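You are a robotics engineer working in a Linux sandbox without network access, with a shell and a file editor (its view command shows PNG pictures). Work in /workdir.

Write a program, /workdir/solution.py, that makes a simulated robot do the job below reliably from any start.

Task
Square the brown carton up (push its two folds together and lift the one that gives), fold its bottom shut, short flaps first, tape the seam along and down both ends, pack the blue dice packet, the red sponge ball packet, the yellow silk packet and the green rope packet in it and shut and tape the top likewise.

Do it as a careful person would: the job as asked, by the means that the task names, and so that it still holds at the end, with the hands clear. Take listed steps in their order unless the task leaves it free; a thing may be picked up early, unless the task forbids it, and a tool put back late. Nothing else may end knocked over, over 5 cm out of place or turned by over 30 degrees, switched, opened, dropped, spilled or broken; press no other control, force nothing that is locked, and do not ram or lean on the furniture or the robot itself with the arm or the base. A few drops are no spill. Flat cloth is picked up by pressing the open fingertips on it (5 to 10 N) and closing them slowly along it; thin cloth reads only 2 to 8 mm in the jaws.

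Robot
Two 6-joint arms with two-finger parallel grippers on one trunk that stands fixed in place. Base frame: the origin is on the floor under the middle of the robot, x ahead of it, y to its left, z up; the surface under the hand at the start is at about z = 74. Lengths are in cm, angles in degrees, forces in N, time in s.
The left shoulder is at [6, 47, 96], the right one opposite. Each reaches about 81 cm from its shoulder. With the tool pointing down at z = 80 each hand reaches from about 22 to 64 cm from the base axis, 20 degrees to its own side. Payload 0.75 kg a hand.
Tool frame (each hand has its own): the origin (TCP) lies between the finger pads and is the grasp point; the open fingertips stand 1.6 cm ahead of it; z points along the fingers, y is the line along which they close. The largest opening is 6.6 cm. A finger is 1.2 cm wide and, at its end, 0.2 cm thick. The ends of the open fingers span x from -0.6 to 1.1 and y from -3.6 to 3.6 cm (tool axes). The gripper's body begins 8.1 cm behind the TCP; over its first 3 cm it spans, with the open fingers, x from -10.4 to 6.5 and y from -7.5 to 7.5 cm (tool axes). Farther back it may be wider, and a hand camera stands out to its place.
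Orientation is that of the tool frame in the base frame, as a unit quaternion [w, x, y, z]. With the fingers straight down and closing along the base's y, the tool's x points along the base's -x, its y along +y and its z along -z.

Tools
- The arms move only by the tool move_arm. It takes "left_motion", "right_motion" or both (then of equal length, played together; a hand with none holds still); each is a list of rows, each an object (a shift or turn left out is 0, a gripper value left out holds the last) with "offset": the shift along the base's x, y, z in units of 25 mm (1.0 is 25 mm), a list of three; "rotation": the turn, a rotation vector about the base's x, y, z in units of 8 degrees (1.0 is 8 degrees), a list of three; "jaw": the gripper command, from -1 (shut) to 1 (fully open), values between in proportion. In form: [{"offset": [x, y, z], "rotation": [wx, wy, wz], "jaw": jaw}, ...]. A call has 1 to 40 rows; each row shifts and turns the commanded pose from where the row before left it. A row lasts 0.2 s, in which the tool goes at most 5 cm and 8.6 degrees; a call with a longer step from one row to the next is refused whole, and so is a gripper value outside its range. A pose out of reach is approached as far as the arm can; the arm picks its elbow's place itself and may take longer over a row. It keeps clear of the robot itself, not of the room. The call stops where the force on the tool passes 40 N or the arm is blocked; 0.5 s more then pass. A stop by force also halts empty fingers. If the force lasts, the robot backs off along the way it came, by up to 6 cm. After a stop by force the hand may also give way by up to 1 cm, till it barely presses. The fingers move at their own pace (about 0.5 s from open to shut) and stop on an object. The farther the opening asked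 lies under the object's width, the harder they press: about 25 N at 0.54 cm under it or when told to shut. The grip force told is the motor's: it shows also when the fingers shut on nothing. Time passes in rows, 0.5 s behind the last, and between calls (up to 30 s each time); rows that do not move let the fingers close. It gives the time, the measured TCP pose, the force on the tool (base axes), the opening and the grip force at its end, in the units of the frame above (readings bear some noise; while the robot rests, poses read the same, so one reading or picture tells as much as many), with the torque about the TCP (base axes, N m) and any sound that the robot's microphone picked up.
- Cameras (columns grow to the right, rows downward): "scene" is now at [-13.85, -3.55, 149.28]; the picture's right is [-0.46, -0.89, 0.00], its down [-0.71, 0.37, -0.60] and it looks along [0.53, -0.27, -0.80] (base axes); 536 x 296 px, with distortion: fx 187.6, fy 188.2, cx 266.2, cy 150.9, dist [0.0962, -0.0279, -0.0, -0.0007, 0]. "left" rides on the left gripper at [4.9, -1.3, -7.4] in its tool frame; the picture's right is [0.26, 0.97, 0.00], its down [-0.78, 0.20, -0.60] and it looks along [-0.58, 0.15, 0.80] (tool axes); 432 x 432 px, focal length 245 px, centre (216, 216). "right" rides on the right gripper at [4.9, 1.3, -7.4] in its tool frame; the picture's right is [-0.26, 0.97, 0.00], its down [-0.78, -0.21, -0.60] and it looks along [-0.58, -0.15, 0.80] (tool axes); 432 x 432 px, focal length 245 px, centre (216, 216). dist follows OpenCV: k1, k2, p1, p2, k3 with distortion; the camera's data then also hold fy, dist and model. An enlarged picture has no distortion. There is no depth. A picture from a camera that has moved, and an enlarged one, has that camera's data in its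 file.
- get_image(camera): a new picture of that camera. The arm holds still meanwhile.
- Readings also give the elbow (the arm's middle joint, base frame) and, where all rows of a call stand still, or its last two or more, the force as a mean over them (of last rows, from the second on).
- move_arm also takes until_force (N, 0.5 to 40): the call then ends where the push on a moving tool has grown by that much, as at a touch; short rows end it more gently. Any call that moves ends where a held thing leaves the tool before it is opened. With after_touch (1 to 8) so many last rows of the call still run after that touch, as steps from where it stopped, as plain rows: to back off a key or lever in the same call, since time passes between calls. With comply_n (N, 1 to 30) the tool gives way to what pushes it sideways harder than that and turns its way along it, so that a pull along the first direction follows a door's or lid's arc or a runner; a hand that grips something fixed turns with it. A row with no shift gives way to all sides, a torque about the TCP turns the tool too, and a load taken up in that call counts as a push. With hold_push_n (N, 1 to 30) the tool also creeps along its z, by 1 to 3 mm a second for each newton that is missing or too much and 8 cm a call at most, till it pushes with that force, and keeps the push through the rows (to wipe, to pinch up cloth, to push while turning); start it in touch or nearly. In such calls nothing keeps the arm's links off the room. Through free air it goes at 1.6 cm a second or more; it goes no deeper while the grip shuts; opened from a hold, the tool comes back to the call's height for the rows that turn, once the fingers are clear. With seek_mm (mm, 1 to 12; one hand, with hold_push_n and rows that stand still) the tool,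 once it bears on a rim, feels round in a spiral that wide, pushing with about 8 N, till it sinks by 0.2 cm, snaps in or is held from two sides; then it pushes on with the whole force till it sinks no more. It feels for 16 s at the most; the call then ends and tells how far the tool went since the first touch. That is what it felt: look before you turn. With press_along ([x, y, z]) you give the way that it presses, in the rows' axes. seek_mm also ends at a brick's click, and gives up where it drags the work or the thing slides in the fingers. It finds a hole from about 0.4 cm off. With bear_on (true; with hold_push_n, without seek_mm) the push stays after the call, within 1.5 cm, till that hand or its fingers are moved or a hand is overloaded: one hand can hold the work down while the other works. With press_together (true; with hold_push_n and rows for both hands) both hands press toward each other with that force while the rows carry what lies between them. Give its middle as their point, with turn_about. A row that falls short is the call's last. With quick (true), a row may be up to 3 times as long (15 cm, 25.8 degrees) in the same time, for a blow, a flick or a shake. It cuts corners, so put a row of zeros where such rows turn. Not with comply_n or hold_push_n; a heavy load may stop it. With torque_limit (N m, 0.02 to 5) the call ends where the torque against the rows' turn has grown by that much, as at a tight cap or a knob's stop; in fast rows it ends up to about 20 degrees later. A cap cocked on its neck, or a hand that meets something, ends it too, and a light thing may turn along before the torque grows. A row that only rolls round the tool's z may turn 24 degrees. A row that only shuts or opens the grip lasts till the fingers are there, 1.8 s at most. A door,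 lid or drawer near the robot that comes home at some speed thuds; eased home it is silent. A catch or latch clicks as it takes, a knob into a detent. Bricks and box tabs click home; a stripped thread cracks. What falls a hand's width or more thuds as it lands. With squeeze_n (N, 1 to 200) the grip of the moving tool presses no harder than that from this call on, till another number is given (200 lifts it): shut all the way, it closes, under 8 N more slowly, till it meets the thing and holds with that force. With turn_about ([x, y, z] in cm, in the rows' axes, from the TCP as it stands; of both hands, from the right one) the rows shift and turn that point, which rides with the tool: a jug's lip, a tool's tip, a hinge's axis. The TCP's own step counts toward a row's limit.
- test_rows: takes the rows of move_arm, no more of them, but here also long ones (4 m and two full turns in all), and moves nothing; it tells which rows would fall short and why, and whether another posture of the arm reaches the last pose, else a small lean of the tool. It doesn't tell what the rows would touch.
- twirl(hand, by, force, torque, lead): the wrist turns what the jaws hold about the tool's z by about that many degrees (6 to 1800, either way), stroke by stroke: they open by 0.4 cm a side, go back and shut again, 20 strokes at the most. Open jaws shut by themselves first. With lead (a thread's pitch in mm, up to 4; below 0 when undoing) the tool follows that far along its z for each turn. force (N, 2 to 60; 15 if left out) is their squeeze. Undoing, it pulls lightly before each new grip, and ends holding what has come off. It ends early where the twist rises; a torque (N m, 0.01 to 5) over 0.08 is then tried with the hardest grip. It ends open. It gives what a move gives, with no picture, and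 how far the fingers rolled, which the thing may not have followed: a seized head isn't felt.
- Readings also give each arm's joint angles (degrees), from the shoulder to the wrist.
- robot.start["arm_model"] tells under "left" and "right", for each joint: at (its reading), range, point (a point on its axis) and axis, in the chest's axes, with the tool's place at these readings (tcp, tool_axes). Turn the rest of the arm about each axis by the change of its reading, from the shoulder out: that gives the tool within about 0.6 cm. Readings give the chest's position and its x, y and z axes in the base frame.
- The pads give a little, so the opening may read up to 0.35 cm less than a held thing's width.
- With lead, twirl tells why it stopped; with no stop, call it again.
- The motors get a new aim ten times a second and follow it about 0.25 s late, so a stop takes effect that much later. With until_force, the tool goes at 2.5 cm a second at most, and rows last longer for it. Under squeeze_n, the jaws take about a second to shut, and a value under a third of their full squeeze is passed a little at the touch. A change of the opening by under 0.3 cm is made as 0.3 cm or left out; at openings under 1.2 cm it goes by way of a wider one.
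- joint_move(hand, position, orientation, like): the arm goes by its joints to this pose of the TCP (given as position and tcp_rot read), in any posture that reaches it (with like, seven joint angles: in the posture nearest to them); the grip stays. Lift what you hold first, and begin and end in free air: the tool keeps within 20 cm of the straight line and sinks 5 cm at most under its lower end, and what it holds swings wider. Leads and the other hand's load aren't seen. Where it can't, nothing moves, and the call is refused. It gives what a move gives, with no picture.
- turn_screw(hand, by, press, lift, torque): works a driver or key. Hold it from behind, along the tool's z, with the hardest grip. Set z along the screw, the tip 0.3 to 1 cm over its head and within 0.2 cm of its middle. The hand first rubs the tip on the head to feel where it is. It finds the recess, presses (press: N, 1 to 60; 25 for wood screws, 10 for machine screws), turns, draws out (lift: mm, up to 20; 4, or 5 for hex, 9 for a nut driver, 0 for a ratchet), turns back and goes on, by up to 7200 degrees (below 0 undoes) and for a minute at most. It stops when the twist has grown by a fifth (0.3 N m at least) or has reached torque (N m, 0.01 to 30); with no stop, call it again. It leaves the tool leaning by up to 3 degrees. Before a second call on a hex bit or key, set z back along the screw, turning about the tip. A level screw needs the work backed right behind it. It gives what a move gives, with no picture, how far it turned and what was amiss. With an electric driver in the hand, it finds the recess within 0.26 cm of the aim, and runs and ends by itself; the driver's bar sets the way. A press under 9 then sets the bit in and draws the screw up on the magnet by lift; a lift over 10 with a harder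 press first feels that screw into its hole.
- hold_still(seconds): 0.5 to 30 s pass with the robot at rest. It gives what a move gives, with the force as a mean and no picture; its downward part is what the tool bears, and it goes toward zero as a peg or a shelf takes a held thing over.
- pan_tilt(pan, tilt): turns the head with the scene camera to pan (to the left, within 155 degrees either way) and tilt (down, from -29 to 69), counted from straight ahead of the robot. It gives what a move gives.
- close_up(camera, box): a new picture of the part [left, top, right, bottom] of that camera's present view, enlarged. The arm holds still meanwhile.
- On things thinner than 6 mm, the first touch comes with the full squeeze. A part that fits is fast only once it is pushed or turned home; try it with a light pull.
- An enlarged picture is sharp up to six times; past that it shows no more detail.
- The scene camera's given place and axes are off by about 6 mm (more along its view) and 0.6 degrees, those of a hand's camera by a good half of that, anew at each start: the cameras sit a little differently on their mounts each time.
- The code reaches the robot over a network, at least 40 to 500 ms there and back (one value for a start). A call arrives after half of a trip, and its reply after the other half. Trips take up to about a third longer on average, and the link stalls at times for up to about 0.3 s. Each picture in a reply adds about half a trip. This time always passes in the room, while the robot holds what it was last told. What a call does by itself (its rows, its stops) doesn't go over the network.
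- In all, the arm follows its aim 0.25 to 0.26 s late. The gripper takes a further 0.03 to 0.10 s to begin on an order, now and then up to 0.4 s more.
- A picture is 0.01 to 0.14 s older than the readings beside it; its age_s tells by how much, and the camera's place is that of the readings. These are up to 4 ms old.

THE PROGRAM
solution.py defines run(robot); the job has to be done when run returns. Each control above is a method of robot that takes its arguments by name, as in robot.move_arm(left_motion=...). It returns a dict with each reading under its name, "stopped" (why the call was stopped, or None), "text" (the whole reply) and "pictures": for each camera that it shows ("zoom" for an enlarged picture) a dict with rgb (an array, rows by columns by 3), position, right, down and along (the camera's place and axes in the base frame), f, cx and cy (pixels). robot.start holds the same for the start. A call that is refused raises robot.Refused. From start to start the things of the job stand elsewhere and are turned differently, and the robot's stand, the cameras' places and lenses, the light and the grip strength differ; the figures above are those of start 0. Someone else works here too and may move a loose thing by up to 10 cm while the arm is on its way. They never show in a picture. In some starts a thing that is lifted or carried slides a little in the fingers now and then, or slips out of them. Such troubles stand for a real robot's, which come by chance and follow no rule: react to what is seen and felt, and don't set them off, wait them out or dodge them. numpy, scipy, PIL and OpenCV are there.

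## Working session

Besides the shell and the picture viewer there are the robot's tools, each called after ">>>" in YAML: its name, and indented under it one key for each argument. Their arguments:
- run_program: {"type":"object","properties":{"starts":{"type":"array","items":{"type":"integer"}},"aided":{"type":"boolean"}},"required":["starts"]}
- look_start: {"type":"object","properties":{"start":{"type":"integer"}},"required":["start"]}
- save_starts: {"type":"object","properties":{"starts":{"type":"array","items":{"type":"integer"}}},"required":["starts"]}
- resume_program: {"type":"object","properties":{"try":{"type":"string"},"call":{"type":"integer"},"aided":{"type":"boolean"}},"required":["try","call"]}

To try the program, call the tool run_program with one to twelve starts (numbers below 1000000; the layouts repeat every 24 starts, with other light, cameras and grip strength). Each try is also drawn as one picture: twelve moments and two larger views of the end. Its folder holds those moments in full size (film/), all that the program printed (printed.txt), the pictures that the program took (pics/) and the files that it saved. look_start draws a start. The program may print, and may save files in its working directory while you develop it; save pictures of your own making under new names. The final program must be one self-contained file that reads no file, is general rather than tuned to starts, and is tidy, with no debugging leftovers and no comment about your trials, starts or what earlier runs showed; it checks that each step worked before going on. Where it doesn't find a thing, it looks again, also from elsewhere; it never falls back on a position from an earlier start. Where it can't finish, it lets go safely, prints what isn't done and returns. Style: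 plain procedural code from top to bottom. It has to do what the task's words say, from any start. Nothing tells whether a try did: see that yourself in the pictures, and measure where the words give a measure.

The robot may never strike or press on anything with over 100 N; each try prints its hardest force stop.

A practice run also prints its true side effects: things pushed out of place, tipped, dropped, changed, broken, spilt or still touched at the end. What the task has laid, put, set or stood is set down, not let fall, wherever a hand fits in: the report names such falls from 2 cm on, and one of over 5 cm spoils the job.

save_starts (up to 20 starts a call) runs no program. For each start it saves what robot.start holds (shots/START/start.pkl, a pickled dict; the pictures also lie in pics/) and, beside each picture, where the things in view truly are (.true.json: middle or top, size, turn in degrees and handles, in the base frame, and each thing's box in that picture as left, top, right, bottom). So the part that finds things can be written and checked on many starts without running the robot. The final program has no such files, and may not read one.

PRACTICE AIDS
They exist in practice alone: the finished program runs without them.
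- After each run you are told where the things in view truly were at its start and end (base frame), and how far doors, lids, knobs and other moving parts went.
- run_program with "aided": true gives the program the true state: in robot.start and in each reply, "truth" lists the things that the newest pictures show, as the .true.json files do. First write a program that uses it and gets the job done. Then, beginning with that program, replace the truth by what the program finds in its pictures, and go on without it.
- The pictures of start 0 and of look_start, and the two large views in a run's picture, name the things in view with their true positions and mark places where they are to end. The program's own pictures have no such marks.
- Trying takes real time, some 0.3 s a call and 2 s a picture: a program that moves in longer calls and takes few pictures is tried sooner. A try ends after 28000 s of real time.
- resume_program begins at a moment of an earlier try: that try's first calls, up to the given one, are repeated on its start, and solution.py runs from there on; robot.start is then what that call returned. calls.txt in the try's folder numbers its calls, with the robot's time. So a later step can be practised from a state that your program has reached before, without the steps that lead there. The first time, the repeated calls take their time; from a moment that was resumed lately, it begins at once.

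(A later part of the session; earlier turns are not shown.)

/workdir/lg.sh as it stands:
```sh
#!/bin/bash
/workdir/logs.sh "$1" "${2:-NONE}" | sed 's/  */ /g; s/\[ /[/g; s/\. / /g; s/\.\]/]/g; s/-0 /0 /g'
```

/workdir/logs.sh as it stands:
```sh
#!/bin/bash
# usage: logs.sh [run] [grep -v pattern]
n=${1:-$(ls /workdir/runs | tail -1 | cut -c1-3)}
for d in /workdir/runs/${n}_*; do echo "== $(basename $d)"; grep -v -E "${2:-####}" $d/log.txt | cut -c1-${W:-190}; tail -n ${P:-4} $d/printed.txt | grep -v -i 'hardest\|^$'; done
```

```bash
cd /workdir; cat src/60_box.py; cat dev/hooks.py dev/f4.py dev/drv.py
```

```text
# ---------------------------------------------------------------- handling the box

# Headings of the box's length: across the robot for the short flaps and for packing, away from it for the rest.
ACROSS, AWAY = -86.0, -10.0
BOX_HALF = vec(11.4, 7.8)


def box_axes():
    """The middle of the box's rim, the direction of its length and the one across it."""
    u = heading(S['box']['yaw'])
    return S['box']['rim'], u, np.cross(Z, u)


def work_place(yaw):
    """Where the box stands clear of the tray and as near as can be to the middle of both hands' reach."""
    def cost(p):
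        faults = [2.5 - clearance(S['tray'], p, yaw, BOX_HALF),
                  S['edge'] - outline(p, yaw, (-11.4, 11.4), (-7.8, 7.8))[:, 0].min()]
        return np.maximum(faults, 0).sum() + 0.05 * norm(p - vec(41, -16, 0))

    return min((vec(x, y, 0) for x in np.arange(39, 44, 0.5) for y in np.arange(-26, -15, 0.5)), key=cost)


def raise_tube():
    """Takes the lying tube by its upper bottom flap and stands it on its top flaps."""
    middle, u, w = box_axes()
    middle, goal = level(middle, TABLE + 7.85), work_place(ACROSS)

    def hold(angle, along, lift=2.5):
        t = angle / 90
        B = rot(Z, wrap(ACROSS - S['box']['yaw']) * t ** 3) @ rot(-u, angle)
        place = middle + (goal - middle) * vec(t, t ** 3, 0)
        place[2] = TABLE + 12.45 * sind(angle) + 7.85 * cosd(angle) + lift * min(1, 2 * t)
        return place + B @ (u * along - w * 10.8 + Z * 7.65), B @ rot(-u, max(0, 22 - angle)) @ pointing(w, u)

    along = min(np.arange(-6, 3.1), key=lambda k: abs(k) / 4 + max(0, *[strain('right', *hold(a, k)) + 1 for a in (0, 90)]))
    p, R = hold(0, along)
    travel(right=[(p + Z * 18 - w * 3, hold(60, along)[1], 6.6), (p - w * 5.5 + Z * 4, R)])
    follow(right=[(p - w * k + Z * k * 0.37, R) for k in (5, 4, 2, 0)], step=1, still=1)
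    jaws('right', 0, 5)
    move(right=[hold(a, along) for a in range(10, 91, 10)], step=1.5, turn=5)
    DBG('up')
    follow(right=[hold(90, along, lift) for lift in (2.5, 2.5, 1.3, 0.2)], mask=FLAT, step=0.6, still=1)
    DBG('down')
    jaws('right', 4)
    shift(right=Z * 6)
    park('right')
    return dict(S['box'], rim=level(goal, RIM_UPSIDE_DOWN), yaw=ACROSS, lying=False)


def stand_up():
    for _ in range(3):
        S['box'] = insist('the opened carton', likeliest_box, raise_tube(), S['box'])
        if not S['box']['lying']:
            return
    raise Trouble('the carton does not stay on its end')


def move_box(goal, goal_yaw, lift, true_up=0.0):
    """Takes the standing box by its right-hand long flap to a place and a heading, and slides that side on by true_up."""
    rim, u, w = box_axes()
    turn = wrap(goal_yaw - S['box']['yaw'])
    flare = max(0, -S['box']['flaps'][3])
    out, up = (Z * cosd(a) - w * sind(a) for a in (flare, min(flare, 15)))
    hinge = -heading(S['box']['yaw'] + 90 - S['box']['skew']) * 7.65

    def held(t, height, side):
        B = rot(Z, turn * t)
        return rim + (goal - rim) * FLAT * t + B @ (hinge + up * 6.2) + Z * height, B @ pointing(-up, u * side)

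    side = easiest('right', (-1, 1), lambda k: [held(t, 0, k) for t in np.linspace(0, 1, 7)])

    def hold(t, height):
        return held(t, height, side)

    R = hold(0, 0)[1]
    travel(right=(rim + hinge + out * 11.2 + Z * 4, R, 4.5))
    follow(right=[(rim + hinge + out * (6.2 + k), R) for k in (5, 4, 1.5, 0)], step=1, still=1)
    jaws('right', 0, 4)
    if lift:
        follow(right=[hold(t, lift) for t in (0, 0.25, 0.5, 0.75, 1, 1)] + [hold(1, lift / 2), hold(1, 0)],
               mask=FLAT, step=1, turn=5)
        DBG('carried')
    if true_up:
        shift(right=heading(goal_yaw) * true_up + Z * 0.4, step=0.4, still=2)
        DBG('trued')
    jaws('right', 4)
    relax('right')
    shift(right=rot(Z, turn) @ out * 5 + Z * 2)
    park('right')
    S['box'].update(rim=level(goal, rim[2]), yaw=goal_yaw)
    see_box()


def place_box(yaw):
    """Brings the box to the work place at a heading, and trues it up while its walls are still loose."""
    goal = work_place(yaw)
    for _ in range(5):
        box = S['box']
        loose = box['rim'][2] > RIM_UPRIGHT + 3 and box['flaps'][0] < 45
        if norm((goal - box['rim']) * FLAT) > 2 or abs(wrap(yaw - box['yaw'])) > 6:
            move_box(goal, yaw, 0.3 if S['packed'] else 3)
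        elif loose and abs(box['skew']) > 4:
            move_box(box['rim'], box['yaw'], 0, 15.3 * sind(box['skew']) + 0.5 * np.sign(box['skew']))
        else:
            return


def push_short_flaps():
    """Folds both short flaps in at once, so that the box stays put."""
    rim, u, w = box_axes()

    def at(h, tilt, angle, radius, off=0.3):
        n = SIDE[h] * heading(S['box']['yaw'] - S['box']['skew'] * np.interp(angle, (16, 48), (1, 0)))
        spot = rim - Z * 0.3 - u * SIDE[h] * 11.2 + rot(np.cross(Z, n), angle) @ (Z * radius - n * off)
        return tool_at(spot, tilted(n, tilt), finger_front(0) if angle > 50 else finger_back(0)) + (6,)

    tilts = {h: easiest(h, range(41, 54, 2), lambda t: [at(h, t, 112, 4.2)]) for h in HANDS}
    travel(**{h: at(h, tilts[h], 0, 13, 3) for h in HANDS})
    come_down(**{h: at(h, tilts[h], 0, 5.7, 1.8) for h in HANDS})
    DBG('short', tilts)
    for angles in ((0, 8, 16), (26, 37, 48), (60, 72, 84), (98, 112)):
        follow(**{h: [at(h, tilts[h], a, np.interp(a, (0, 60, 90), (5.7, 4.6, 4.2))) for a in angles] for h in HANDS},
               point=TIPS, step=0.7, turn=3)
        DBG(angles[-1])
    shift(left=Z * 6, right=Z * 6, step=1.5)
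    shift(left=Z * 6 - u * 8, right=Z * 8 + u * 5)
    park(*HANDS)
    S['box']['flaps'][:2] = 62
    see_box(0, 1)


def fold_short_flaps():
    for _ in range(3):
        place_box(ACROSS)
        push_short_flaps()
        if min(S['box']['flaps'][:2]) > 40:
            return
    raise Trouble('the short flaps do not stay folded')


def tuck(end):
    """Bends a short flap far down between the jaws, so that it springs back no higher than level."""
    rim, u, w = box_axes()
    packed = bool(S['packed'])

    def at(inside, height, jaw):
        return tool_at(rim + u * end * (11.2 - inside) + Z * height, tilted(w, 10)) + (jaw,)

    travel(right=at(1.5, 10, 6.6))
    come_down(right=at(1.5, 3, 6.6), point=TIPS)
    follow(right=[at(1.5, z, 6.6) for z in (0, -2.5, -3.6)], point=TIPS, step=0.8)
    DBG('in')
    move(right=(aim('right')[0] + u * end * 1.2, aim('right')[1], 1), step=0.3, still=6, squeeze_n=10 if packed else 200)
    DBG('tucked')
    if packed:
        call('hold_still', seconds=20)
        DBG('held')
    move(right=(aim('right')[0] - u * end * 2.5, aim('right')[1], 6), step=0.8, still=1, squeeze_n=200)
    DBG('open')
    shift(right=Z * 14, step=1.5)
    S['box']['flaps'][0 if end > 0 else 1] = 86 if packed else 96


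def tuck_short_flaps():
    for attempt in range(4):
        place_box(AWAY)
        ends = [end for end, angle in zip((1, -1), S['box']['flaps']) if angle < 70 or attempt == 0]
        if not ends:
            return
        for end in ends:
            tuck(end)
        park('right')
        see_box(0, 1)
    raise Trouble('the short flaps spring back too far')


def hold_top(along, aside, opening, push):
    """Presses the left fingertips on the folded long flaps and leaves them there."""
    rim, u, w = box_axes()
    spot = rim + u * along + w * aside

    def at(height, tilt):
        return tool_at(spot + Z * (height + 0.2), tilted(heading(-75 if aside else -64), tilt), finger_front(0)) + (opening,)

    tilt = easiest('left', range(50, 65, 2), lambda t: [at(2, t)])
    travel(left=at(9, tilt))
    follow(left=[at(z, tilt) for z in (7, 6, 5, 4, 3, 2, 1, 0.3)], point=TIPS, gain=0.6, step=0.6)
    bear_down('left', push)
    S['box']['flaps'][:] = 90
    S['busy'].add('left')


def leave_top():
    let_up('left')
    park('left')
    S['busy'].discard('left')


def push_long_flaps():
    """Folds both long flaps in at once and leaves the left hand holding them down."""
    rim, u, w = box_axes()
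    axes = {'left': tilted(heading(-78), 52), 'right': tilted(w, 48)}

    def at(h, inside, height):
        return tool_at(rim + u + w * SIDE[h] * (7.6 - inside) + Z * (height + 0.2), axes[h]) + (0,)

    def both(*points):
        return {h: [at(h, *p) for p in points] for h in HANDS}

    out = -2.5 + 5 * np.tan(np.radians(min(0, *S['box']['flaps'][2:])))
    travel(**both((out - 1.5, 11)))
    come_down(**{h: at(h, out, 5) for h in HANDS}, point=TIPS)
    DBG('long')
    for points in ([(x, 5) for x in np.arange(out + 1.5, -0.5, 1.2)] + [(0, 5), (0.8, 5), (1.6, 5)],
                   [(2.4, 4.9), (3.1, 4.5), (3.7, 3.8)], [(4.2, 3), (4.5, 2), (4.5, 1), (4.5, 0.2), (4.5, -0.3)]):
        follow(**both(*points), point=TIPS, gain=0.6, step=0.7)
        DBG(points[-1])
    shift(left=Z * 4 + w * 1.5, step=1)
    shift(left=Z * 4)
    hold_top(-4.5, 0, 6.6, 18)
    DBG('held')
    shift(right=Z * 4 - w, step=1)
    shift(right=Z * 6 - w * 8)
    park('right')


def fold_long_flaps():
    for _ in range(3):
        push_long_flaps()
        box = find_box(S['box'])
        if box and min(box['flaps'][2:]) > 82:
            S['box'] = box
            return
        leave_top()
        S['box']['flaps'][2:] = 50
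        see_box(0, 1, 2, 3)
    raise Trouble('the long flaps do not lie flat')


def turn_over():
    """Lifts the box between the open fingertips of both hands and turns it the right way up."""
    rim, u, w = box_axes()
    middle = level(rim, TABLE + 10.8)
    lag = {h: np.zeros(3) for h in HANDS}
    twist = {h: np.eye(3) for h in HANDS}

    def at(h, roll, tilt, height, off=0.0):
        return tool_at(middle + Z * height + w * SIDE[h] * (7.85 + off), tilted(-w * SIDE[h], tilt, roll * SIDE[h])) + (6.6,)

    def carry(*points):
        """Both hands have to stay on one axis and square to the walls, or the box slips."""
        for point in points:
            goals = {h: at(h, *point) for h in HANDS}
            move(**{h: (g[0] + lag[h], twist[h] @ g[1]) for h, g in goals.items()}, step=1, turn=6, still=1,
                 hold_push_n=9, press_together=True)
            for h, g in goals.items():
                p, R = pose(h)
                miss = g[0] - p
                lag[h] = np.clip(lag[h] + 0.7 * (miss - w * (miss @ w)), -5, 5)
                twist[h] = turned(0.6 * rotvec(g[1] @ R.T)) @ twist[h]
            DBG_FLIP(point, goals)
        DBG(points[-1])

    travel(**{h: at(h, 180, 55, 17, 5) for h in HANDS})
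    come_down(8, **{h: at(h, 180, 55, 0, 1.8) for h in HANDS}, point=TIPS)
    shift(left=-w * 2.3, right=w * 2.3, step=0.5, still=2)
    lag.update({h: aim(h)[0] - at(h, 180, 55, 0)[0] for h in HANDS})
    carry(*[(180, 55, 0)] * 3)
    carry((180, 64, 2.5), (180, 74, 5), (180, 83, 7.5), (180, 90, 9), (180, 90, 9))
    carry(*[(roll, 90, 9) for roll in range(200, 361, 20)])
    carry((0, 83, 6), (0, 74, 2), (0, 64, -1), (0, 56, -2.5), (0, 54, -3.8))
    shift(left=w * 5, right=-w * 5, step=0.7)
    shift(left=w * 3 + Z * 16, right=Z * 16 - w * 3, step=2)
    park(*HANDS)
    S['box'].update(rim=level(rim, RIM_UPRIGHT), flaps=np.zeros(4), skew=0.0, strip=False)
    see_box()


def spread_long_flaps():
    """Bends both long flaps outward at once, to let a hand into the box."""
    rim, u, w = box_axes()
    axes = {'left': tilted(heading(-80), 40), 'right': tilted(w, 42)}

    def at(h, angle, above=0.1):
        edge = rim + w * SIDE[h] * (7.65 + 7.4 * sind(angle)) + Z * (7.4 * cosd(angle) + above)
        return tool_at(edge, axes[h], finger_front(3)) + (0,)

    travel(**{h: at(h, -8, 6) for h in HANDS})
    come_down(3, **{h: at(h, -8, 0.7) for h in HANDS}, point=TIPS)
    follow(**{h: [at(h, a) for a in np.linspace(0, 58, 8)] for h in HANDS}, gain=0.6, step=0.7)
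    DBG('spread')
    relax(*HANDS)
    shift(left=Z * 7, right=Z * 7, step=1.5)
    park(*HANDS)
    S['box']['flaps'][2:] = -33
    see_box(2, 3)


# ================================================================ DEV
import re, pickle, builtins, time, sys, glob, traceback
np.set_printoptions(precision=1, suppress=True, linewidth=200)
_log = open('log.txt', 'w')
D = {'n': 0, 'T': {}, 'pics': []}
def log(*a):
    builtins.print(f"[{D['n']}]", *a, file=_log, flush=True)
def _truth(r):
    for t in r.get('truth') or []: D['T'][t['name']] = t
def call(name, **args):
    r = getattr(S['robot'], name)(**args)
    D['n'] += 1
    if 'left_position' in r: S['reply'] = r
    _truth(r)
    if name in ('close_up', 'get_image'):
        f = sys._getframe(1); st = []
        while f and len(st) < 5: st.append(f.f_code.co_name); f = f.f_back
        pic = list(r['pictures'].values())[0]
        rec = dict(n=D['n'], by=st, tag=D.get('tag'), stage=D.get('stage'), cam=args['camera'], pic={k: v for k, v in pic.items()}, T={k: dict(v) for k, v in D['T'].items()},
                   seen=[t['name'] for t in r.get('truth') or []], reply={k: v for k, v in S['reply'].items() if k not in ('pictures', 'truth', 'arm_model')},
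                   S={k: v for k, v in S.items() if k not in ('robot', 'reply', 'scene', 'back', 'sights', 'heard')})
        pickle.dump(rec, open(f"p{D['n']:04d}.pkl", 'wb'))
    elif 'text' in r:
        extra = [l for l in r['text'].split('\n') if l and not l.startswith(('time_s', 'left_', 'right_', 'chest', 'head', 'left joints', 'right joints', 'stops so far', 'stopped in'))]
        ex = ' / '.join(extra)
        if r.get('stopped') and 'until_force' not in args: log('  STOP', re.sub(r'the force on the tool passed its limit|\(the readings.*', '', str(r['stopped']))[11:90], sys._getframe(2).f_code.co_name, sys._getframe(3).f_code.co_name)
        ex = re.sub(r'hand out of reach, approached as far as the arm can: |\(1 is at the shoulder\)', '', ex)
        if ex and ('short by' in ex or ('heard' in ex and 'heard: rip' not in ex) or D.get('verbose')): log('  >>', ex[:160])
    return r
def show(tag='', hands=HANDS):
    r = S['reply']; s = f"{tag} t={r['time_s']}"
    for h in hands:
        p, R = pose(h); cp, cR = aim(h)
        s += f" | {h[0]} p{p} e{p-cp} a{norm(rotvec(R@cR.T)):.1f} F{vec(*r[h+'_wrist_force'])} g{gap(h)}"
    log(s)
def ck(name):
    pickle.dump(({k: v for k, v in S.items() if k not in ('robot', 'reply')}, dict({k: D[k] for k in ('n', 'T')}, where=[S['reply'][h + '_position'] for h in HANDS], time=S['reply']['time_s'])), open(f'ck_{name}.pkl', 'wb'))
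    log(f'#### ck {name} t={S["reply"]["time_s"]}')
def resume(robot, run, name):
    s, d = pickle.load(open(glob.glob(f'/workdir/runs/{run:03d}_*/ck_{name}.pkl')[0], 'rb'))
    S.update(dict(crept=set())); S.update(s); D.update(d); S['robot'] = robot; S['reply'] = robot.start; _truth(robot.start)
def ang():
    o = [''.join(w[0] for w in n.split()[2:]) + f"={t['now']:.0f}" for n, t in sorted(D['T'].items()) if 'now' in t]
    c = D['T'].get('brown carton')
    log('     A', ' '.join(o), *([c['centre'], c['yaw'], c['tilt']] if c else []))
def tr(*names):
    for n, t in D['T'].items():
        if any(k in n for k in names): log('     T', n.replace('brown carton', 'bc'), t.get('centre', t.get('top')), *[f'{k}={t[k]}' for k in ('yaw', 'tilt', 'now') if k in t])
_call0 = call
def call(name, **args):
    old = {k: vec(*t['centre']) for k, t in D['T'].items() if 'centre' in t}
    r = _call0(name, **args)
    for t in r.get('truth') or []:
        n = t['name']
        if n in old and n in D.get('seen', ()) and ('packet' in n or n in ('brown carton', 'red tape gun', 'stock tray', 'carton leaflet')):
            d = norm(vec(*t['centre']) - old[n]); near = min(norm(pose(h)[0] - old[n]) for h in HANDS)
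            held = n == 'brown carton' or gap('right') < 5 or gap('left') < 5
            if d > 1.0 and (not held or n in ('stock tray', 'carton leaflet')): log('  MOVED', n, old[n], t['centre'], f'hand {near:.0f}', [f.name for f in traceback.extract_stack()[-5:-1]])
    D['seen'] = [t['name'] for t in r.get('truth') or []]
    return r
def traced(name, after=None):
    f = globals()[name]
    def g(*a, **k):
        r = f(*a, **k)
        if after: after(r, *a, **k)
        else: log(name, r if r is not None else '')
        return r
    globals()[name] = g
def _cmp(name, r, t, period, fix=None):
    if r is None: log(name, 'NOT FOUND'); return
    if t is None: log(name, r[0], f'{r[1]:.0f}'); return
    c = vec(*t['centre']) + (fix(t) if fix else 0)
    log(name, r[0], f'{r[1]:.0f}', 'err', (r[0] - c)[:2], f"{wrap(r[1] - t['yaw'], period):.0f}")
traced('find_flat', lambda r: _cmp('flat', r, D['T'].get('brown carton'), 360, lambda t: heading(t['yaw']) * 7.5))
traced('find_gun', lambda r: _cmp('gun', r, D['T'].get('red tape gun'), 360))
traced('find_packet', lambda r, n, *a: _cmp(n, r, ([t for k, t in D['T'].items() if k.startswith(n) and 'packet' in k] or [None])[0], 180))
traced('fit_errors', lambda r, v: log('cal', r[0], f'{r[1]:.2f}'))
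traced('touch_down', lambda r, h, *a: log('touch', h, r, f'tip z {min((pose(h)[0] + FINGERS[[0,1,2,3,8,9,10,11]] * vec(1, gap(h) / 6.6 + .03, 1) @ pose(h)[1].T)[:, 2]):.2f}'))
def stage(name):
    D['stage'] = name; ck(name)

def DBG(tag, *a, half=22, at=None):
    if not D.get('dbg'): return
    show(f'{tag} {[np.round(x,1).tolist() if not isinstance(x,dict) else x for x in a] if a else ""}')
    if D['dbg'] > 1:
        c = D['T'].get('brown carton'); P = at if at is not None else D.get('at', vec(40, -18, 82))
        look_at(P, half)
    ang()

def autoresume(robot):
    best = None
    for f in glob.glob('/workdir/runs/*/ck_*.pkl'):
        d, name = f.rsplit('/', 1); name = name[3:-4]
        if int(d.split('/')[-1][:3]) < 55: continue
        l = [l for l in open(d + '/log.txt') if f'#### ck {name} t=' in l]
        if not l: continue
        dt = abs(float(l[-1].split(' t=')[1]) - robot.start['time_s'])
        if dt > 8: continue
        s, dd = pickle.load(open(f, 'rb'))
        e = sum(norm(vec(*w) - robot.start[h + '_position']) for h, w in zip(HANDS, dd.get('where', [s['aim'][h][0] for h in HANDS]))) + 0.1 * dt
        if best is None or e < best[0]: best = (e, s, dd, d, name)
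    e, s, dd, d, name = best
    S.update(crept=set()); S.update(s); D.update(dd); S['robot'] = robot; S['reply'] = robot.start; _truth(robot.start); log(d[14:], name, f'{e:.2f}')
    return name

def true_box():
    T = D['T']; a = vec(*T['brown carton']['centre']); c = T['brown carton']; b = S['box']
    P = {n[13:]: t for n, t in T.items() if n.startswith('brown carton ') and n in D['seen']}
    yaw = wrap(c['yaw'], 180, b['yaw']); u = heading(yaw); w = np.cross(Z, u)
    bw = [t['now'] for n, t in P.items() if n == 'back wall'] + [180 - t['now'] for n, t in P.items() if n in ('left wall', 'right wall')]
    back = [vec(*P['back wall']['centre'])] if 'back wall' in P else [vec(*t['pivot']) for n, t in P.items() if n.startswith('back') and 'flap' in n and not b.get('lying')]
    skew = b.get('skew', 0)
    if back:
        m = (a + back[0]) / 2; d = back[0] - a
        skew = -wrap(bearing(d) - yaw - 90, 180) if not b.get('lying') else np.degrees(np.arctan2(d @ u, d[2]))
    else: m = a + w * 7.65 * np.sign((b['rim'] - a) @ w)
    flaps = b['flaps'].copy()
    if not b.get('lying'):
        for n, t in P.items():
            d = vec(*t.get('centre', m)) - m
            if 'flap' in n and ('bottom' in n) == (b['rim'][2] > 88):
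                k = (0 if d @ u > 0 else 1) if n.split()[0] in ('left', 'right') else (2 if d @ w > 0 else 3)
                flaps[k] = t['now']
    return dict(rim=level(m, b['rim'][2]), yaw=yaw, skew=skew, flaps=flaps, wall=180 - bw[0] if bw else 90, tilt=c['tilt'], z=m[2])
def _see_truth():
    b = S['box']; look_at(level(b['rim'], b['rim'][2] - 3), 22); t = true_box()
    log('box', t['rim'], f"{t['yaw']:.0f}", t['flaps'], f"skew {t['skew']:.0f} tilt {t['tilt']} z {t['z']:.1f}")
    b.update(rim=t['rim'], yaw=t['yaw'], flaps=t['flaps'], skew=t['skew'])
if 'see_box' not in globals(): see_box = _see_truth
_call1 = call
def call(name, **args):
    r = _call1(name, **args)
    if name == 'move_arm' and D.get('dbg') == 3 and not D['stage'].startswith('tape') and min(pose(h)[0][2] for h in HANDS) < D.get('zmax', 97) and not any(f.name in ('come_down','travel','touch_down') for f in traceback.extract_stack()[-6:]):
        look_at(D.get('at', vec(40, -18, 82)), D.get('half', 22))
        s = ''
        for h in HANDS:
            if h + '_motion' in args:
                p, R = pose(h); s += f" {h[0]}{p + R @ TIPS} F{np.round(vec(*S['reply'][h + '_wrist_force'])).astype(int)}"
        T = D['T']; o = [''.join(w[0] for w in n.split()[2:]) + f"={t['now']:.0f}" for n, t in sorted(T.items()) if 'now' in t and n in D['seen'] and abs(t['now']) > 3 and n.split()[2:] not in (['back', 'wall'],)]
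        c = T.get('brown carton'); log(s, *o, c['centre'], c['yaw'], c['tilt'])
    return r

def true_gun():
    g = D['T']['red tape gun']; G = vec(*g['centre']); d = G - vec(*g['handles'][0]); y = -pose('right')[1][:, 1]
    n = unit(np.cross(d, y)); gx = rot(n, -np.degrees(np.arctan2(1.8, 9.3))) @ unit(d); gy = np.cross(n, gx)
    return G + 14.1 * gx - 5 * gy, np.column_stack([gx, gy, n])
def _gun_truth():
    p, R = pose('right'); look_at(p + R @ S['grip'][0] * 0.5, 19); c, G = true_gun()
    S['grip'] = R.T @ (c - p), R.T @ G; log('gun in hand', S['grip'][0], 'gx', S['grip'][1][:, 0].round(2).tolist(), 'model', gun_in_hand(45)[0], gun_in_hand(45)[1][:, 0].round(2).tolist())
if 'measure_gun' not in globals(): measure_gun = _gun_truth
def DBG_ROLL(place, lean, lag):
    if not D.get('dbg'): return
    rim, u, w = box_axes(); B = np.column_stack([u, w, Z]); p, R = pose('right')
    s = 'RIP' if heard('rip') else ''
    if D['dbg'] > 2:
        look_at(level(rim, rim[2] + 2), 20); c = D['T']['brown carton']; g = D['T']['red tape gun']; s += f" gun {g['tilt']} {g['yaw']:.0f}"
    log(f" {(place - rim) @ B} {lean} est {(roller() - rim) @ B} lag {lag @ B} skew {rotvec(R @ roller_at(place, lean)[1].T) @ B} tw {S['twist'] @ B} F{np.round(force('right') @ B).astype(int)}", s)
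traced('measure_gun', lambda r: log('seat', S['seat'], f'{r:.0f}', 'true tilt', D['T']['red tape gun']['tilt'], 'est %.1f' % (90 - abs(np.degrees(np.arcsin((pose('right')[1] @ S['grip'][1])[2, 2]))))))

traced('packet_near', lambda r, h, n, *a: _cmp(h + ' sees ' + n, r, ([t for k, t in D['T'].items() if k.startswith(n) and 'packet' in k] or [None])[0], 180))

def DBG_FLIP(point, goals):
    if not D.get('dbg'): return
    rim, u, w = box_axes(); B = np.column_stack([u, w, Z])
    log('  flip', point, *[f"{h[0]} {(pose(h)[0] - g[0]) @ B} {rotvec(pose(h)[1] @ g[1].T) @ B} F{force(h) @ w:.0f}" for h, g in goals.items()])

def from_picture(robot, run, n):
    r = pickle.load(open(glob.glob(f'/workdir/runs/{run:03d}_*/p{n:04d}.pkl')[0], 'rb'))
    st = glob.glob(f'/workdir/runs/{run:03d}_*')[0].split('_')[-1]
    s, d = pickle.load(open([f for f in sorted(glob.glob(f'/workdir/runs/*_{st}/ck_*.pkl')) if int(f.split('/')[-2][:3]) <= run][-1], 'rb'))
    S.update(s); S.update(r['S']); D.update(n=n, T=r['T'], stage='tape', seen=r['seen']); S['robot'] = robot; S['reply'] = robot.start

def _box_after(r, cam, expected, *a):
    f, fit = r; keep = S.get('box'); S['box'] = f
    try:
        t = true_box(); e = '' if f['lying'] else f"err {(f['rim'] - t['rim'])[:2]}"
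        log('box', f['rim'], f"{f['yaw']:.0f} fit {fit:.2f}", e, f"{f['yaw'] - t['yaw']:.0f} skew {f['skew']:.0f}/{t['skew']:.0f}", f['flaps'].round().astype(int), t['flaps'].round().astype(int), *([f"wall {t['wall']:.0f}"] if f['lying'] else [f"TILT {t['tilt']}"] if abs(t['tilt'] - 90) > 1 else []))
    except Exception as e: log('box', f, fit)
    S['box'] = keep
traced('fit_box', _box_after)
_tg1 = true_gun
def true_gun():
    g = D['T']['red tape gun']; G = vec(*g['centre']); d = unit(G - vec(*g['handles'][0])); n0 = _tg1()[1][:, 2]
    if abs(d[2]) > 0.85: return _tg1()
    n = min((rot(d, a) @ n0 for a in np.arange(-25, 25, 0.25)), key=lambda n: abs(n[2] - cosd(g['tilt'])))
    gx = rot(n, -np.degrees(np.arctan2(1.8, 9.3))) @ d; A = np.column_stack([gx, np.cross(n, gx), n])
    return G + A @ GUN_ROLLER, A

traced('gun_lies_at'); traced('far_end_and_seam_taped'); traced('near_end_taped'); traced('push_folds', lambda r, *a: log('push_folds', a[2], r))

def troller():
    look_at(level(S['box']['rim'], S['box']['rim'][2] + 4), 24); t = true_box(); c, G = true_gun()
    u = heading(t['yaw']); B = np.column_stack([u, np.cross(Z, u), Z]); p, R = pose('right'); g = R.T @ G
    rim0 = D.setdefault('rim0', t['rim'])
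    return dict(r=(c - t['rim']) @ B, lean=np.degrees(np.arctan2(G[:, 0] @ u, -G[2, 0])), side=np.degrees(np.arcsin(G[:, 0] @ B[:, 1])),
                sw=np.degrees(np.arctan2(g[2, 0], g[0, 0])), pry=np.degrees(np.arcsin(g[1, 0])), box=((t['rim'] - rim0) @ B)[:2], yaw=t['yaw'], tilt=t['tilt'], B=B)
def DBG_ROLL(place, lean, lag=None):
    if not D.get('dbg'): return
    rim, u, w = box_axes(); B = np.column_stack([u, w, Z])
    s = ''.join(k[0].upper() for k in ('rip', 'snap') if heard(k)); t = troller()
    log(f"{place} {lean:.0f} e{(roller() - rim) @ B} T{t['r']} l{t['lean']:.0f} c{t['side']:.0f} q{S['reply']['right_joint angles'][5]:.0f} sw{t['sw']:.0f} pry{t['pry']:.0f} g{gap('right'):.2f} b{t['box']} {t['yaw']:.0f} F{np.round(force('right') @ B).astype(int)} L{force('left')[2]:.0f}", s)

def s_cal(): calibrate()
def s_survey(): survey()
def s_room(): make_room()
def s_square(): square_up()
def s_stand(): D['at']=level(work_place(ACROSS),86); stand_up()
def s_short(): D['at']=S['box']['rim']; fold_short_flaps()
def s_tuck(): D['at']=S['box']['rim']; tuck_short_flaps()
def s_long(): D['at']=S['box']['rim']; fold_long_flaps()
def s_tape(): D['at']=S['box']['rim']; tape_seam()
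def s_flip(): D['at']=level(S['box']['rim'],87); turn_over()
def s_flare(): spread_long_flaps()
def s_pack(): pack(); tr('packet')
s_short2,s_tuck2,s_long2,s_tape2=s_short,s_tuck,s_long,s_tape
def s_home(): slide_gun(*S['gun home'])
STEPS=['cal','survey','room','square','stand','short','tuck','long','tape','flip','flare','pack','short2','tuck2','long2','tape2','home']
def run(robot):
    if robot.start['time_s']>0: name=autoresume(robot); name=RENAME.get(name,name)
    else: begin(robot); name=STEPS[0]
    try:
        for k in range(STEPS.index(name),len(STEPS)):
            n=STEPS[k]
            if n!=name: stage(n)
            if n==STOP: return
            D['stage']=n; D['dbg']=DBGS.get(n,0); globals()['s_'+n]()
        stage('end')
    except Trouble as e: log('TROUBLE',e)
```

```bash
cd /workdir; cat dev/wall.py; cat dev/lastp.py; python3 dev/lastp.py '115_start7' far_end_and_seam_taped 4 0.8
```

```text
exec(open('/workdir/dev/off.py').read())
ims=[]
for run in sys.argv[1].split(','):
  for r in recs(run,by=sys.argv[2] if len(sys.argv)>2 else 'tape_shows'):
    cam=use(r); rim,u,w=box_axes(); k=16
    if r['cam']=='scene':
        A=np.arange(-13,-11.4+24,1/k)[::-1]; Bv=np.arange(9,-9,-1/k)
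        P=rim+A[:,None,None]*u+Bv[None,:,None]*w+Z*.25; P=P[A>-11.4]
        H=np.arange(0.25,-10,-1/k); Q=rim-u*11.4+H[:,None,None]*Z+Bv[None,:,None]*w
        P=np.vstack([P,Q]); n0=len(P)-len(Q)
    else:
        Bv=np.arange(9,-9,-1/k); H=np.arange(2.25,-10,-1/k); P=rim+u*11.4+H[:,None,None]*Z-Bv[None,:,None]*w; n0=2*k
    uv=project(cam,P).astype(np.float32); im=cv2.remap(cam['rgb'],uv[...,0],uv[...,1],cv2.INTER_CUBIC)
    for j in range(0,10): cv2.line(im,(0,n0+j*k),(8 if j%5 else 20,n0+j*k),(255,255,255),1)
    text(im,f"{r['dir']} {r['n']}"); ims.append(im)
tile(ims,int(sys.argv[3]) if len(sys.argv)>3 else min(len(ims),6))
import sys
exec(open('/workdir/dev/off.py').read())
# usage: lastp.py run 'fn1,fn2' cols [scale]
ims=[]
for d in sorted(glob.glob('/workdir/runs/'+sys.argv[1])):
  for r in recs(d.split('/')[-1]):
    if any(k in r['by'] for k in sys.argv[2].split(',')) and 'see_box' not in r['by'] and 'find_box' not in r['by']:
        im=r['pic']['rgb'].copy(); text(im,f"{r['dir']} {r['n']}"); ims.append(im)
tile(ims,int(sys.argv[3]),scale=float(sys.argv[4]) if len(sys.argv)>4 else 1); print(len(ims))
8
```

View /workdir/view/a.png

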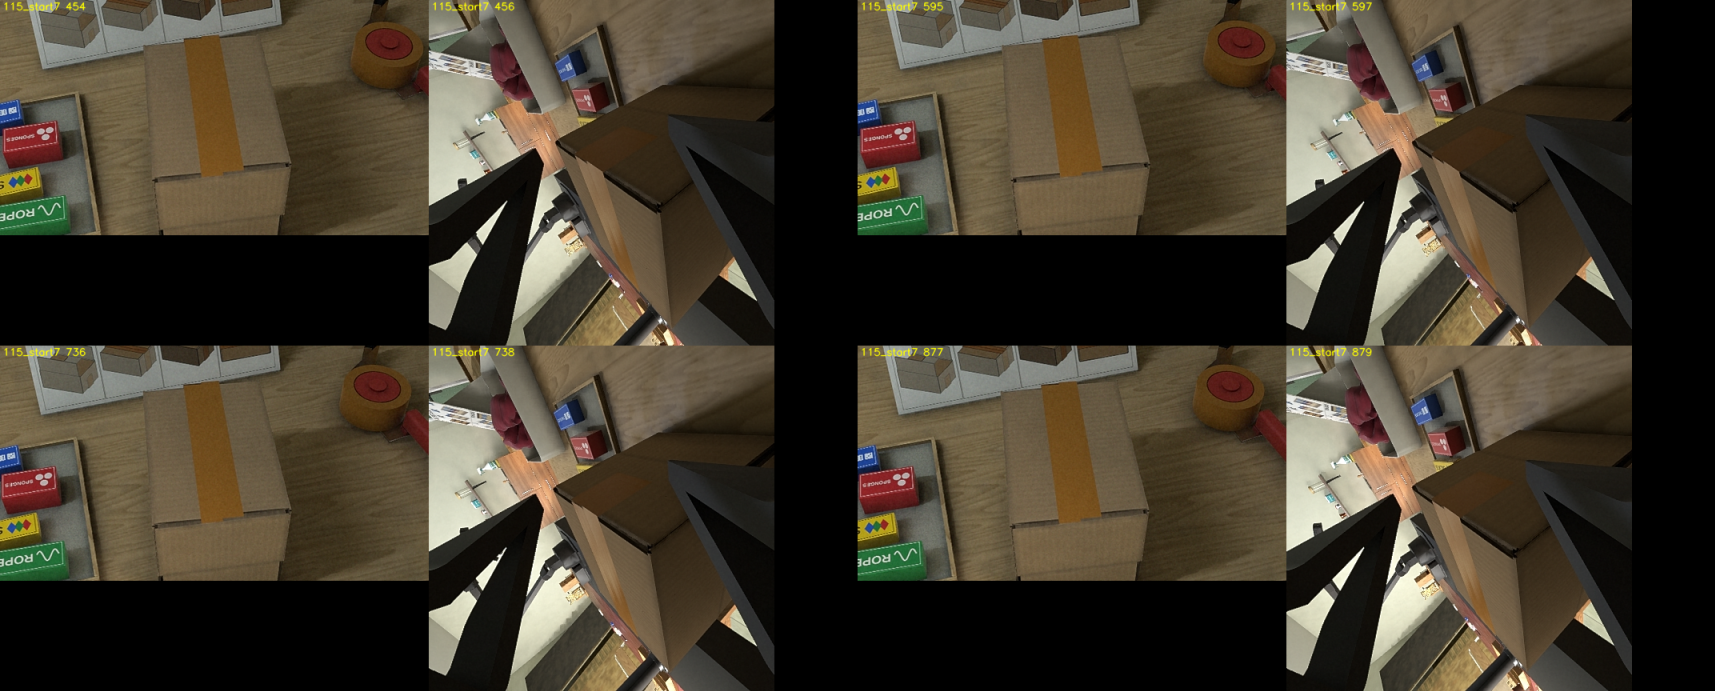

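```bash
cd /workdir; python3 dev/wall.py '115_start7' far_end_and_seam_taped 8; ./lg.sh 115 '] A ' | sed -n '/115_start4/,/115_start7/p' | sed -n '/\[327\] cant/,$p' | cut -c1-200
```

```text
[327] cant [0] t=636.0 | l p[34.9 -17.2 93.8] e[0.7 -1.3 0.3] a6.0 F[0 -2.4 20 ] g6.55 | r p[55.7 -41.2 113.7] e[0.5 -0.4 -1.2] a1.2 F[-14.4 2.9 -8.7] g1.94
[327] A bbf=90 btf=4 bw=89 fbf=91 ftf=-2 lbf=100 ltf=0 lw=91 rbf=109 rtf=0 rw=91 [38.1, -24.7, 86.6] -10.0 90
[330] [15.5 0 0 ] -1 e[15.5 -0.1 -1.4] T[15.1 0.4 -1.6] l-5 c4 q80 sw37 pry2 g1.93 b[0 0] -10 F[-19 -7 -10] L20 
[332] [15.5 0 0 ] -1 e[15.7 -0.1 -0.7] T[15.4 0.7 -0.8] l-4 c5 q81 sw38 pry1 g1.93 b[0 0] -10 F[-1 0 -3] L21 
[333] seat [34.7 -0.3 -1.2 -2.7] 77 true tilt 94 est 88.4
[335] [14.8 0 -1 ] -1 e[15.1 -0.1 -2.1] T[14.3 0.7 -2.1] l-6 c2 q80 sw37 pry2 g1.93 b[0 0] -10 F[20 8 1] L21 
[337] [14.8 0 -2.5] -1 e[14.9 -0.4 -3.8] T[14 0.6 -3.6] l-6 c2 q78 sw38 pry2 g1.93 b[0 0] -10 F[28 11 1] L20 
[339] [14.8 0 -4.5] -1 e[14.7 -0.1 -4.9] T[13.8 1 -4.8] l-6 c3 q75 sw38 pry2 g1.93 b[0 0] -10 F[26 10 0] L20 
[341] [14.8 0 -5.5] -1 e[14.5 0 -5.7] T[13.6 0.9 -5.6] l-6 c3 q74 sw38 pry2 g1.93 b[0 0] -10 F[25 11 -1] L20 
[343] [12.6 0 -5.5] -1 e[13.7 -0.2 -5.4] T[12.8 0.8 -5.3] l-5 c3 q72 sw38 pry1 g1.93 b[0 0] -10 F[23 10 -2] L20 
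[345] [12.6 0 -5.5] -1 e[13.5 -0.3 -5.5] T[12.5 0.7 -5.3] l-5 c3 q71 sw38 pry2 g1.93 b[0 0] -10 F[22 10 -3] L20 
[347] [12.6 0 -5.5] -1 e[13.4 -0.3 -5.3] T[12.5 0.6 -5.3] l-3 c3 q70 sw38 pry1 g1.93 b[0 0] -10 F[24 9 -2] L21 
[349] [12.6 0 -5.5] -1 e[12.9 -0.3 -5.3] T[12.4 0.7 -5.4] l-2 c3 q69 sw38 pry0 g1.94 b[0 0] -10 F[23 9 -4] L21 
[351] [12.6 0 -5.5] -1 e[12.5 -0.4 -5.2] T[12.4 0.9 -5.4] l0 c4 q68 sw38 pry-1 g1.94 b[0 0] -10 F[23 8 -2] L20 
[353] [12.6 0 -5.5] -1 e[12.3 -0.5 -5.5] T[12.6 0.6 -5.7] l2 c3 q67 sw38 pry-2 g1.94 b[0 -0] -10 F[24 8 -3] L20 
[355] [12.6 0 -5.5] -1 e[12.1 -0.6 -5.4] T[12.4 0.9 -5.7] l3 c4 q66 sw39 pry-2 g1.96 b[0 -0.1] -10 F[23 7 -3] L20 
[357] [12.6 0 -5.5] -1 e[11.9 -0.7 -5.4] T[12.5 0.7 -5.7] l5 c4 q64 sw39 pry-3 g1.98 b[0 -0.1] -10 F[24 9 -3] L22 
[359] [12.6 0 -5.5] -1 e[11.5 -0.7 -5.3] T[12.5 0.9 -5.7] l7 c4 q63 sw39 pry-4 g2.03 b[0 -0.1] -10 F[24 7 -2] L23 
[361] [12.6 0 -5.5] -1 e[11.1 -0.7 -5.3] T[12.6 0.8 -5.6] l9 c4 q62 sw39 pry-5 g2.09 b[0 -0.1] -10 F[23 8 -2] L20 
[361] wall [4.4] t=669.5 | l p[34.9 -17.3 93.8] e[0.7 -1.3 0.3] a6.1 F[-2 2.3 20.3] g6.55 | r p[51.9 -17.3 106.5] e[2.6 -2.3 -2.1] a5.0 F[24 4.3 -2.4] g2.09
[361] A bbf=90 btf=3 bw=89 fbf=91 ftf=-1 lbf=100 ltf=0 lw=91 rbf=109 rtf=0 rw=91 [38.1, -24.8, 86.6] -10.0 90
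[363] [12.6 0 -4.6] -1 e[11 -0.5 -5.1] T[12.6 1 -5.4] l10 c4 q62 sw39 pry-6 g2.10 b[0 -0.1] -10 F[12 1 -12] L22 
[365] [12.6 0 -3.6] -1 e[11 -0.4 -4 ] T[12.6 1 -4.2] l10 c3 q63 sw38 pry-6 g2.11 b[0 -0.1] -10 F[12 2 -12] L23 R
[367] [12.6 0 -2.7] -1 e[10.9 -0.2 -2.8] T[12.6 1.1 -3.1] l10 c3 q64 sw38 pry-6 g2.11 b[0 -0.1] -10 F[12 2 -12] L22 R
[369] [12.6 0 -1.7] -1 e[10.9 -0.1 -1.8] T[12.6 1.2 -2.1] l10 c3 q65 sw38 pry-6 g2.11 b[0 -0.1] -10 F[10 1 -12] L21 
[371] [12.6 0 -0.8] -1 e[10.9 0 -0.6] T[12.4 1.3 -0.9] l9 c3 q66 sw38 pry-5 g2.11 b[0 -0.1] -10 F[7 -1 -11] L21 R
[371] wall 1 cant 0 push 4.4 0 [0, 1, 1, 0, 1]
[373] [12.6 0 0 ] 2 e[11 0.9 1.2] T[11.6 2.5 1 ] l7 c5 q66 sw39 pry-3 g1.96 b[0 -0.1] -10 F[1 -4 -5] L21 R
[375] [12.8 0 1.2] 7 e[12.1 0.6 1.8] T[12.3 2.1 1.5] l7 c4 q67 sw39 pry-1 g1.93 b[0 -0.1] -10 F[-15 -7 -11] L22 
[377] [12.2 0 1.9] 11 e[12.2 0.2 1.1] T[12.4 1.6 0.8] l9 c3 q65 sw38 pry-2 g1.93 b[0 -0.1] -10 F[18 10 0] L21 
[379] [11.6 0 1.9] 15 e[11.5 0.1 1.6] T[11.8 1.5 1.3] l14 c4 q60 sw38 pry-2 g1.93 b[0 -0.1] -10 F[16 9 0] L22 
[381] [11.3 0 1.7] 15 e[11.4 0 1.5] T[11.6 1.6 1.2] l14 c4 q59 sw39 pry-2 g1.93 b[0 -0.1] -10 F[17 9 -1] L22 
[381] rim t=688.3 | l p[34.8 -17.3 93.8] e[0.6 -1.4 0.3] a6.1 F[-0.2 1.9 21.6] g6.55 | r p[49.2 -16.2 113.3] e[1.1 -0.2 -2.5] a2.6 F[18.1 6.1 -0.6] g1.93
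[381] A bbf=90 btf=3 bw=89 fbf=91 ftf=-1 lbf=100 ltf=0 lw=91 rbf=109 rtf=0 rw=91 [38.1, -24.8, 86.6] -10.0 90
[382] seat [35.1 -0.3 -1.4 -3.5] 48 true tilt 91 est 89.7
[384] [11.2 0 1.6] 15 e[12.7 -0.5 -0.7] T[12.5 1 -1.1] l16 c4 q56 sw39 pry-1 g1.93 b[0 -0.1] -10 F[12 6 -1] L22 
[386] [10.2 0 1.6] 15 e[12.3 -0.9 -1.5] T[12.3 0.7 -1.8] l17 c3 q55 sw39 pry-2 g1.94 b[0 -0.2] -10 F[21 9 -2] L20 R
[388] [8.7 0 1.6] 15 e[11.5 -1.3 -1.8] T[12.5 0.5 -2 ] l20 c4 q52 sw39 pry-4 g2.06 b[-0.1 -0.2] -10 F[21 5 2] L21 
[390] [7 0 1.6] 15 e[9.2 -0.2 -2.2] T[13 -0.4 -1.7] l28 c1 q49 sw35 pry-12 g2.51 b[-0.1 -0.2] -10 F[22 7 2] L22 
[392] [5.2 0 1.6] 15 e[8.1 0.2 -2.4] T[13.2 -0.7 -1.5] l30 c-1 q49 sw33 pry-15 g2.66 b[-0.4 -0.4] -9 F[22 6 4] L21 
[404] aside t=720.6 | l p[40.6 -10.9 93 ] e[-0.2 -0.4 -1.5] a1.3 F[0.2 0.7 13.1] g0.0 | r p[42.2 -13.5 108.2] e[0.9 -0.6 -7.8] a0.9 F[1.6 -0.1 -3.2] g1.92
[404] A bbf=90 btf=-1 bw=89 fbf=90 ftf=2 lbf=97 ltf=0 lw=91 rbf=109 rtf=0 rw=91 [28.8, -24.0, 86.7] -1.0 90
[405] seat [36.6 -0.6 -1.5 -4.3] 47 true tilt 93 est 88.0
[407] [3.2 0 1.6] 15 e[2 1.3 -4.5] T[12.7 2.2 -4.8] l8 c4 q50 sw41 pry-2 g1.93 b[-10.6 0.5] -1 F[10 2 -2] L11 
[409] [1.3 0 1.6] 15 e[1.6 0.4 -6.1] T[12.6 1.5 -6.4] l14 c3 q44 sw42 pry-3 g1.96 b[-10.6 0.5] -1 F[18 9 -3] L12 
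[410] >> heard: snap
[411] [-0.6 0 1.6] 15 e[1.4 -0.3 -6.3] T[12.6 1.1 -6.6] l17 c4 q39 sw43 pry-4 g2.02 b[-10.7 0.5] -1 F[22 9 1] L13 S
[413] [-2.5 0 1.6] 15 e[0.9 -0.3 -6.4] T[13.1 0.8 -6.7] l21 c3 q37 sw42 pry-7 g2.17 b[-10.7 0.5] -1 F[25 7 2] L12 
[415] [-4.5 0 1.6] 15 e[-0.1 0.6 -6.5] T[14 0.3 -6.3] l26 c0 q37 sw40 pry-12 g2.53 b[-10.7 0.5] -1 F[24 10 5] L12 
[416] STOP row 3 (right hand): the arm was blocked; the commanded pose is now the measured call move
[417] [-6.4 0 1.6] 15 e[1.4 0.1 -6.3] T[13.8 0.9 -6.6] l25 c2 q36 sw42 pry-7 g2.24 b[-10.7 0.5] -1 F[5 -2 -1] L-1 
[418] STOP row 16 (right hand): the arm was blocked; the commanded pose is now the measure call move
[419] [-8.3 0 1.6] 15 e[1.1 -0.4 -4.5] T[13.2 0.3 -5 ] l23 c0 q38 sw41 pry-6 g2.11 b[-10.7 0.1] -2 F[5 -1 0] L-1 
[420] STOP row 15 (right hand): the arm was blocked; the commanded pose is now the measure call move
[421] [-10.2 0 1.6] 15 e[0.7 -0.4 -3.6] T[13 0 -4.3] l24 c0 q38 sw40 pry-6 g2.15 b[-10.8 0.1] -2 F[3 -3 -2] L-1 
[421] near t=741.0 | l p[40.2 -11.4 93.8] e[-0.5 -0.9 -0.7] a2.0 F[-6.4 8.7 -0.7] g0.0 | r p[36.1 -13.8 107.9] e[0 0 0] a0.0 F[2.5 -3.7 -2 ] g2.15
[421] A bbf=90 btf=-1 bw=88 fbf=90 ftf=1 lbf=97 ltf=1 lw=92 rbf=97 rtf=0 rw=92 [28.6, -24.3, 87.0] -2.0 90
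[421] top 1
[423] >> heard: snap
[429] laid t=770.0 | l p[40.3 -11.5 94 ] e[-0.5 -1 -0.5] a2.1 F[-1.5 0.4 1.6] g0.0 | r p[40.5 -54.1 76.2] e[-0.1 0.1 0 ] a0.7 F[1.7 0 4.6] g1.84
[429] A bbf=90 btf=-1 bw=88 fbf=90 ftf=1 lbf=97 ltf=1 lw=92 rbf=96 rtf=0 rw=92 [28.8, -24.3, 86.6] -2.0 90
[439] box [29.5 -16.2 91.6] -1 fit 0.35 err [0.7 0.4] 1 skew -2/-2 [90 90 89 90] [96 97 90 90]
[440] box [29.5 -16.4 91.6] 0 fit 0.38 err [0.7 0.2] 2 skew -2/-2 [90 90 90 90] [96 97 90 90]
[441] taped [0.9 0 0 0 0 0 0 0 0 0 0 0 0 0 0 0 ]
[441] far_end_and_seam_taped False
[452] box [29.4 -16.6 91.6] -2 fit 0.28 err [0.6 0 ] 0 skew -3/-2 [90 90 90 90] [96 97 90 90]
[454] box [29.4 -16.6 91.6] -1 fit 0.27 err [0.6 0 ] 1 skew -3/-2 [90 90 90 90] [96 97 90 90]
[454] TROUBLE I cannot find the box as it should stand now
== 115_start7Traceback (most recent call last):
  File "/workdir/dev/wall.py", line 13, in <module>
    uv=project(cam,P).astype(np.float32); im=cv2.remap(cam['rgb'],uv[...,0],uv[...,1],cv2.INTER_CUBIC)
       ~~~~~~~^^^^^^^
  File "/workdir/src/10_base.py", line 340, in project
    d = (np.asarray(points, float) - cam['place']) @ cam['axes']
                                     ~~~^^^^^^^^^
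KeyError: 'place'
```

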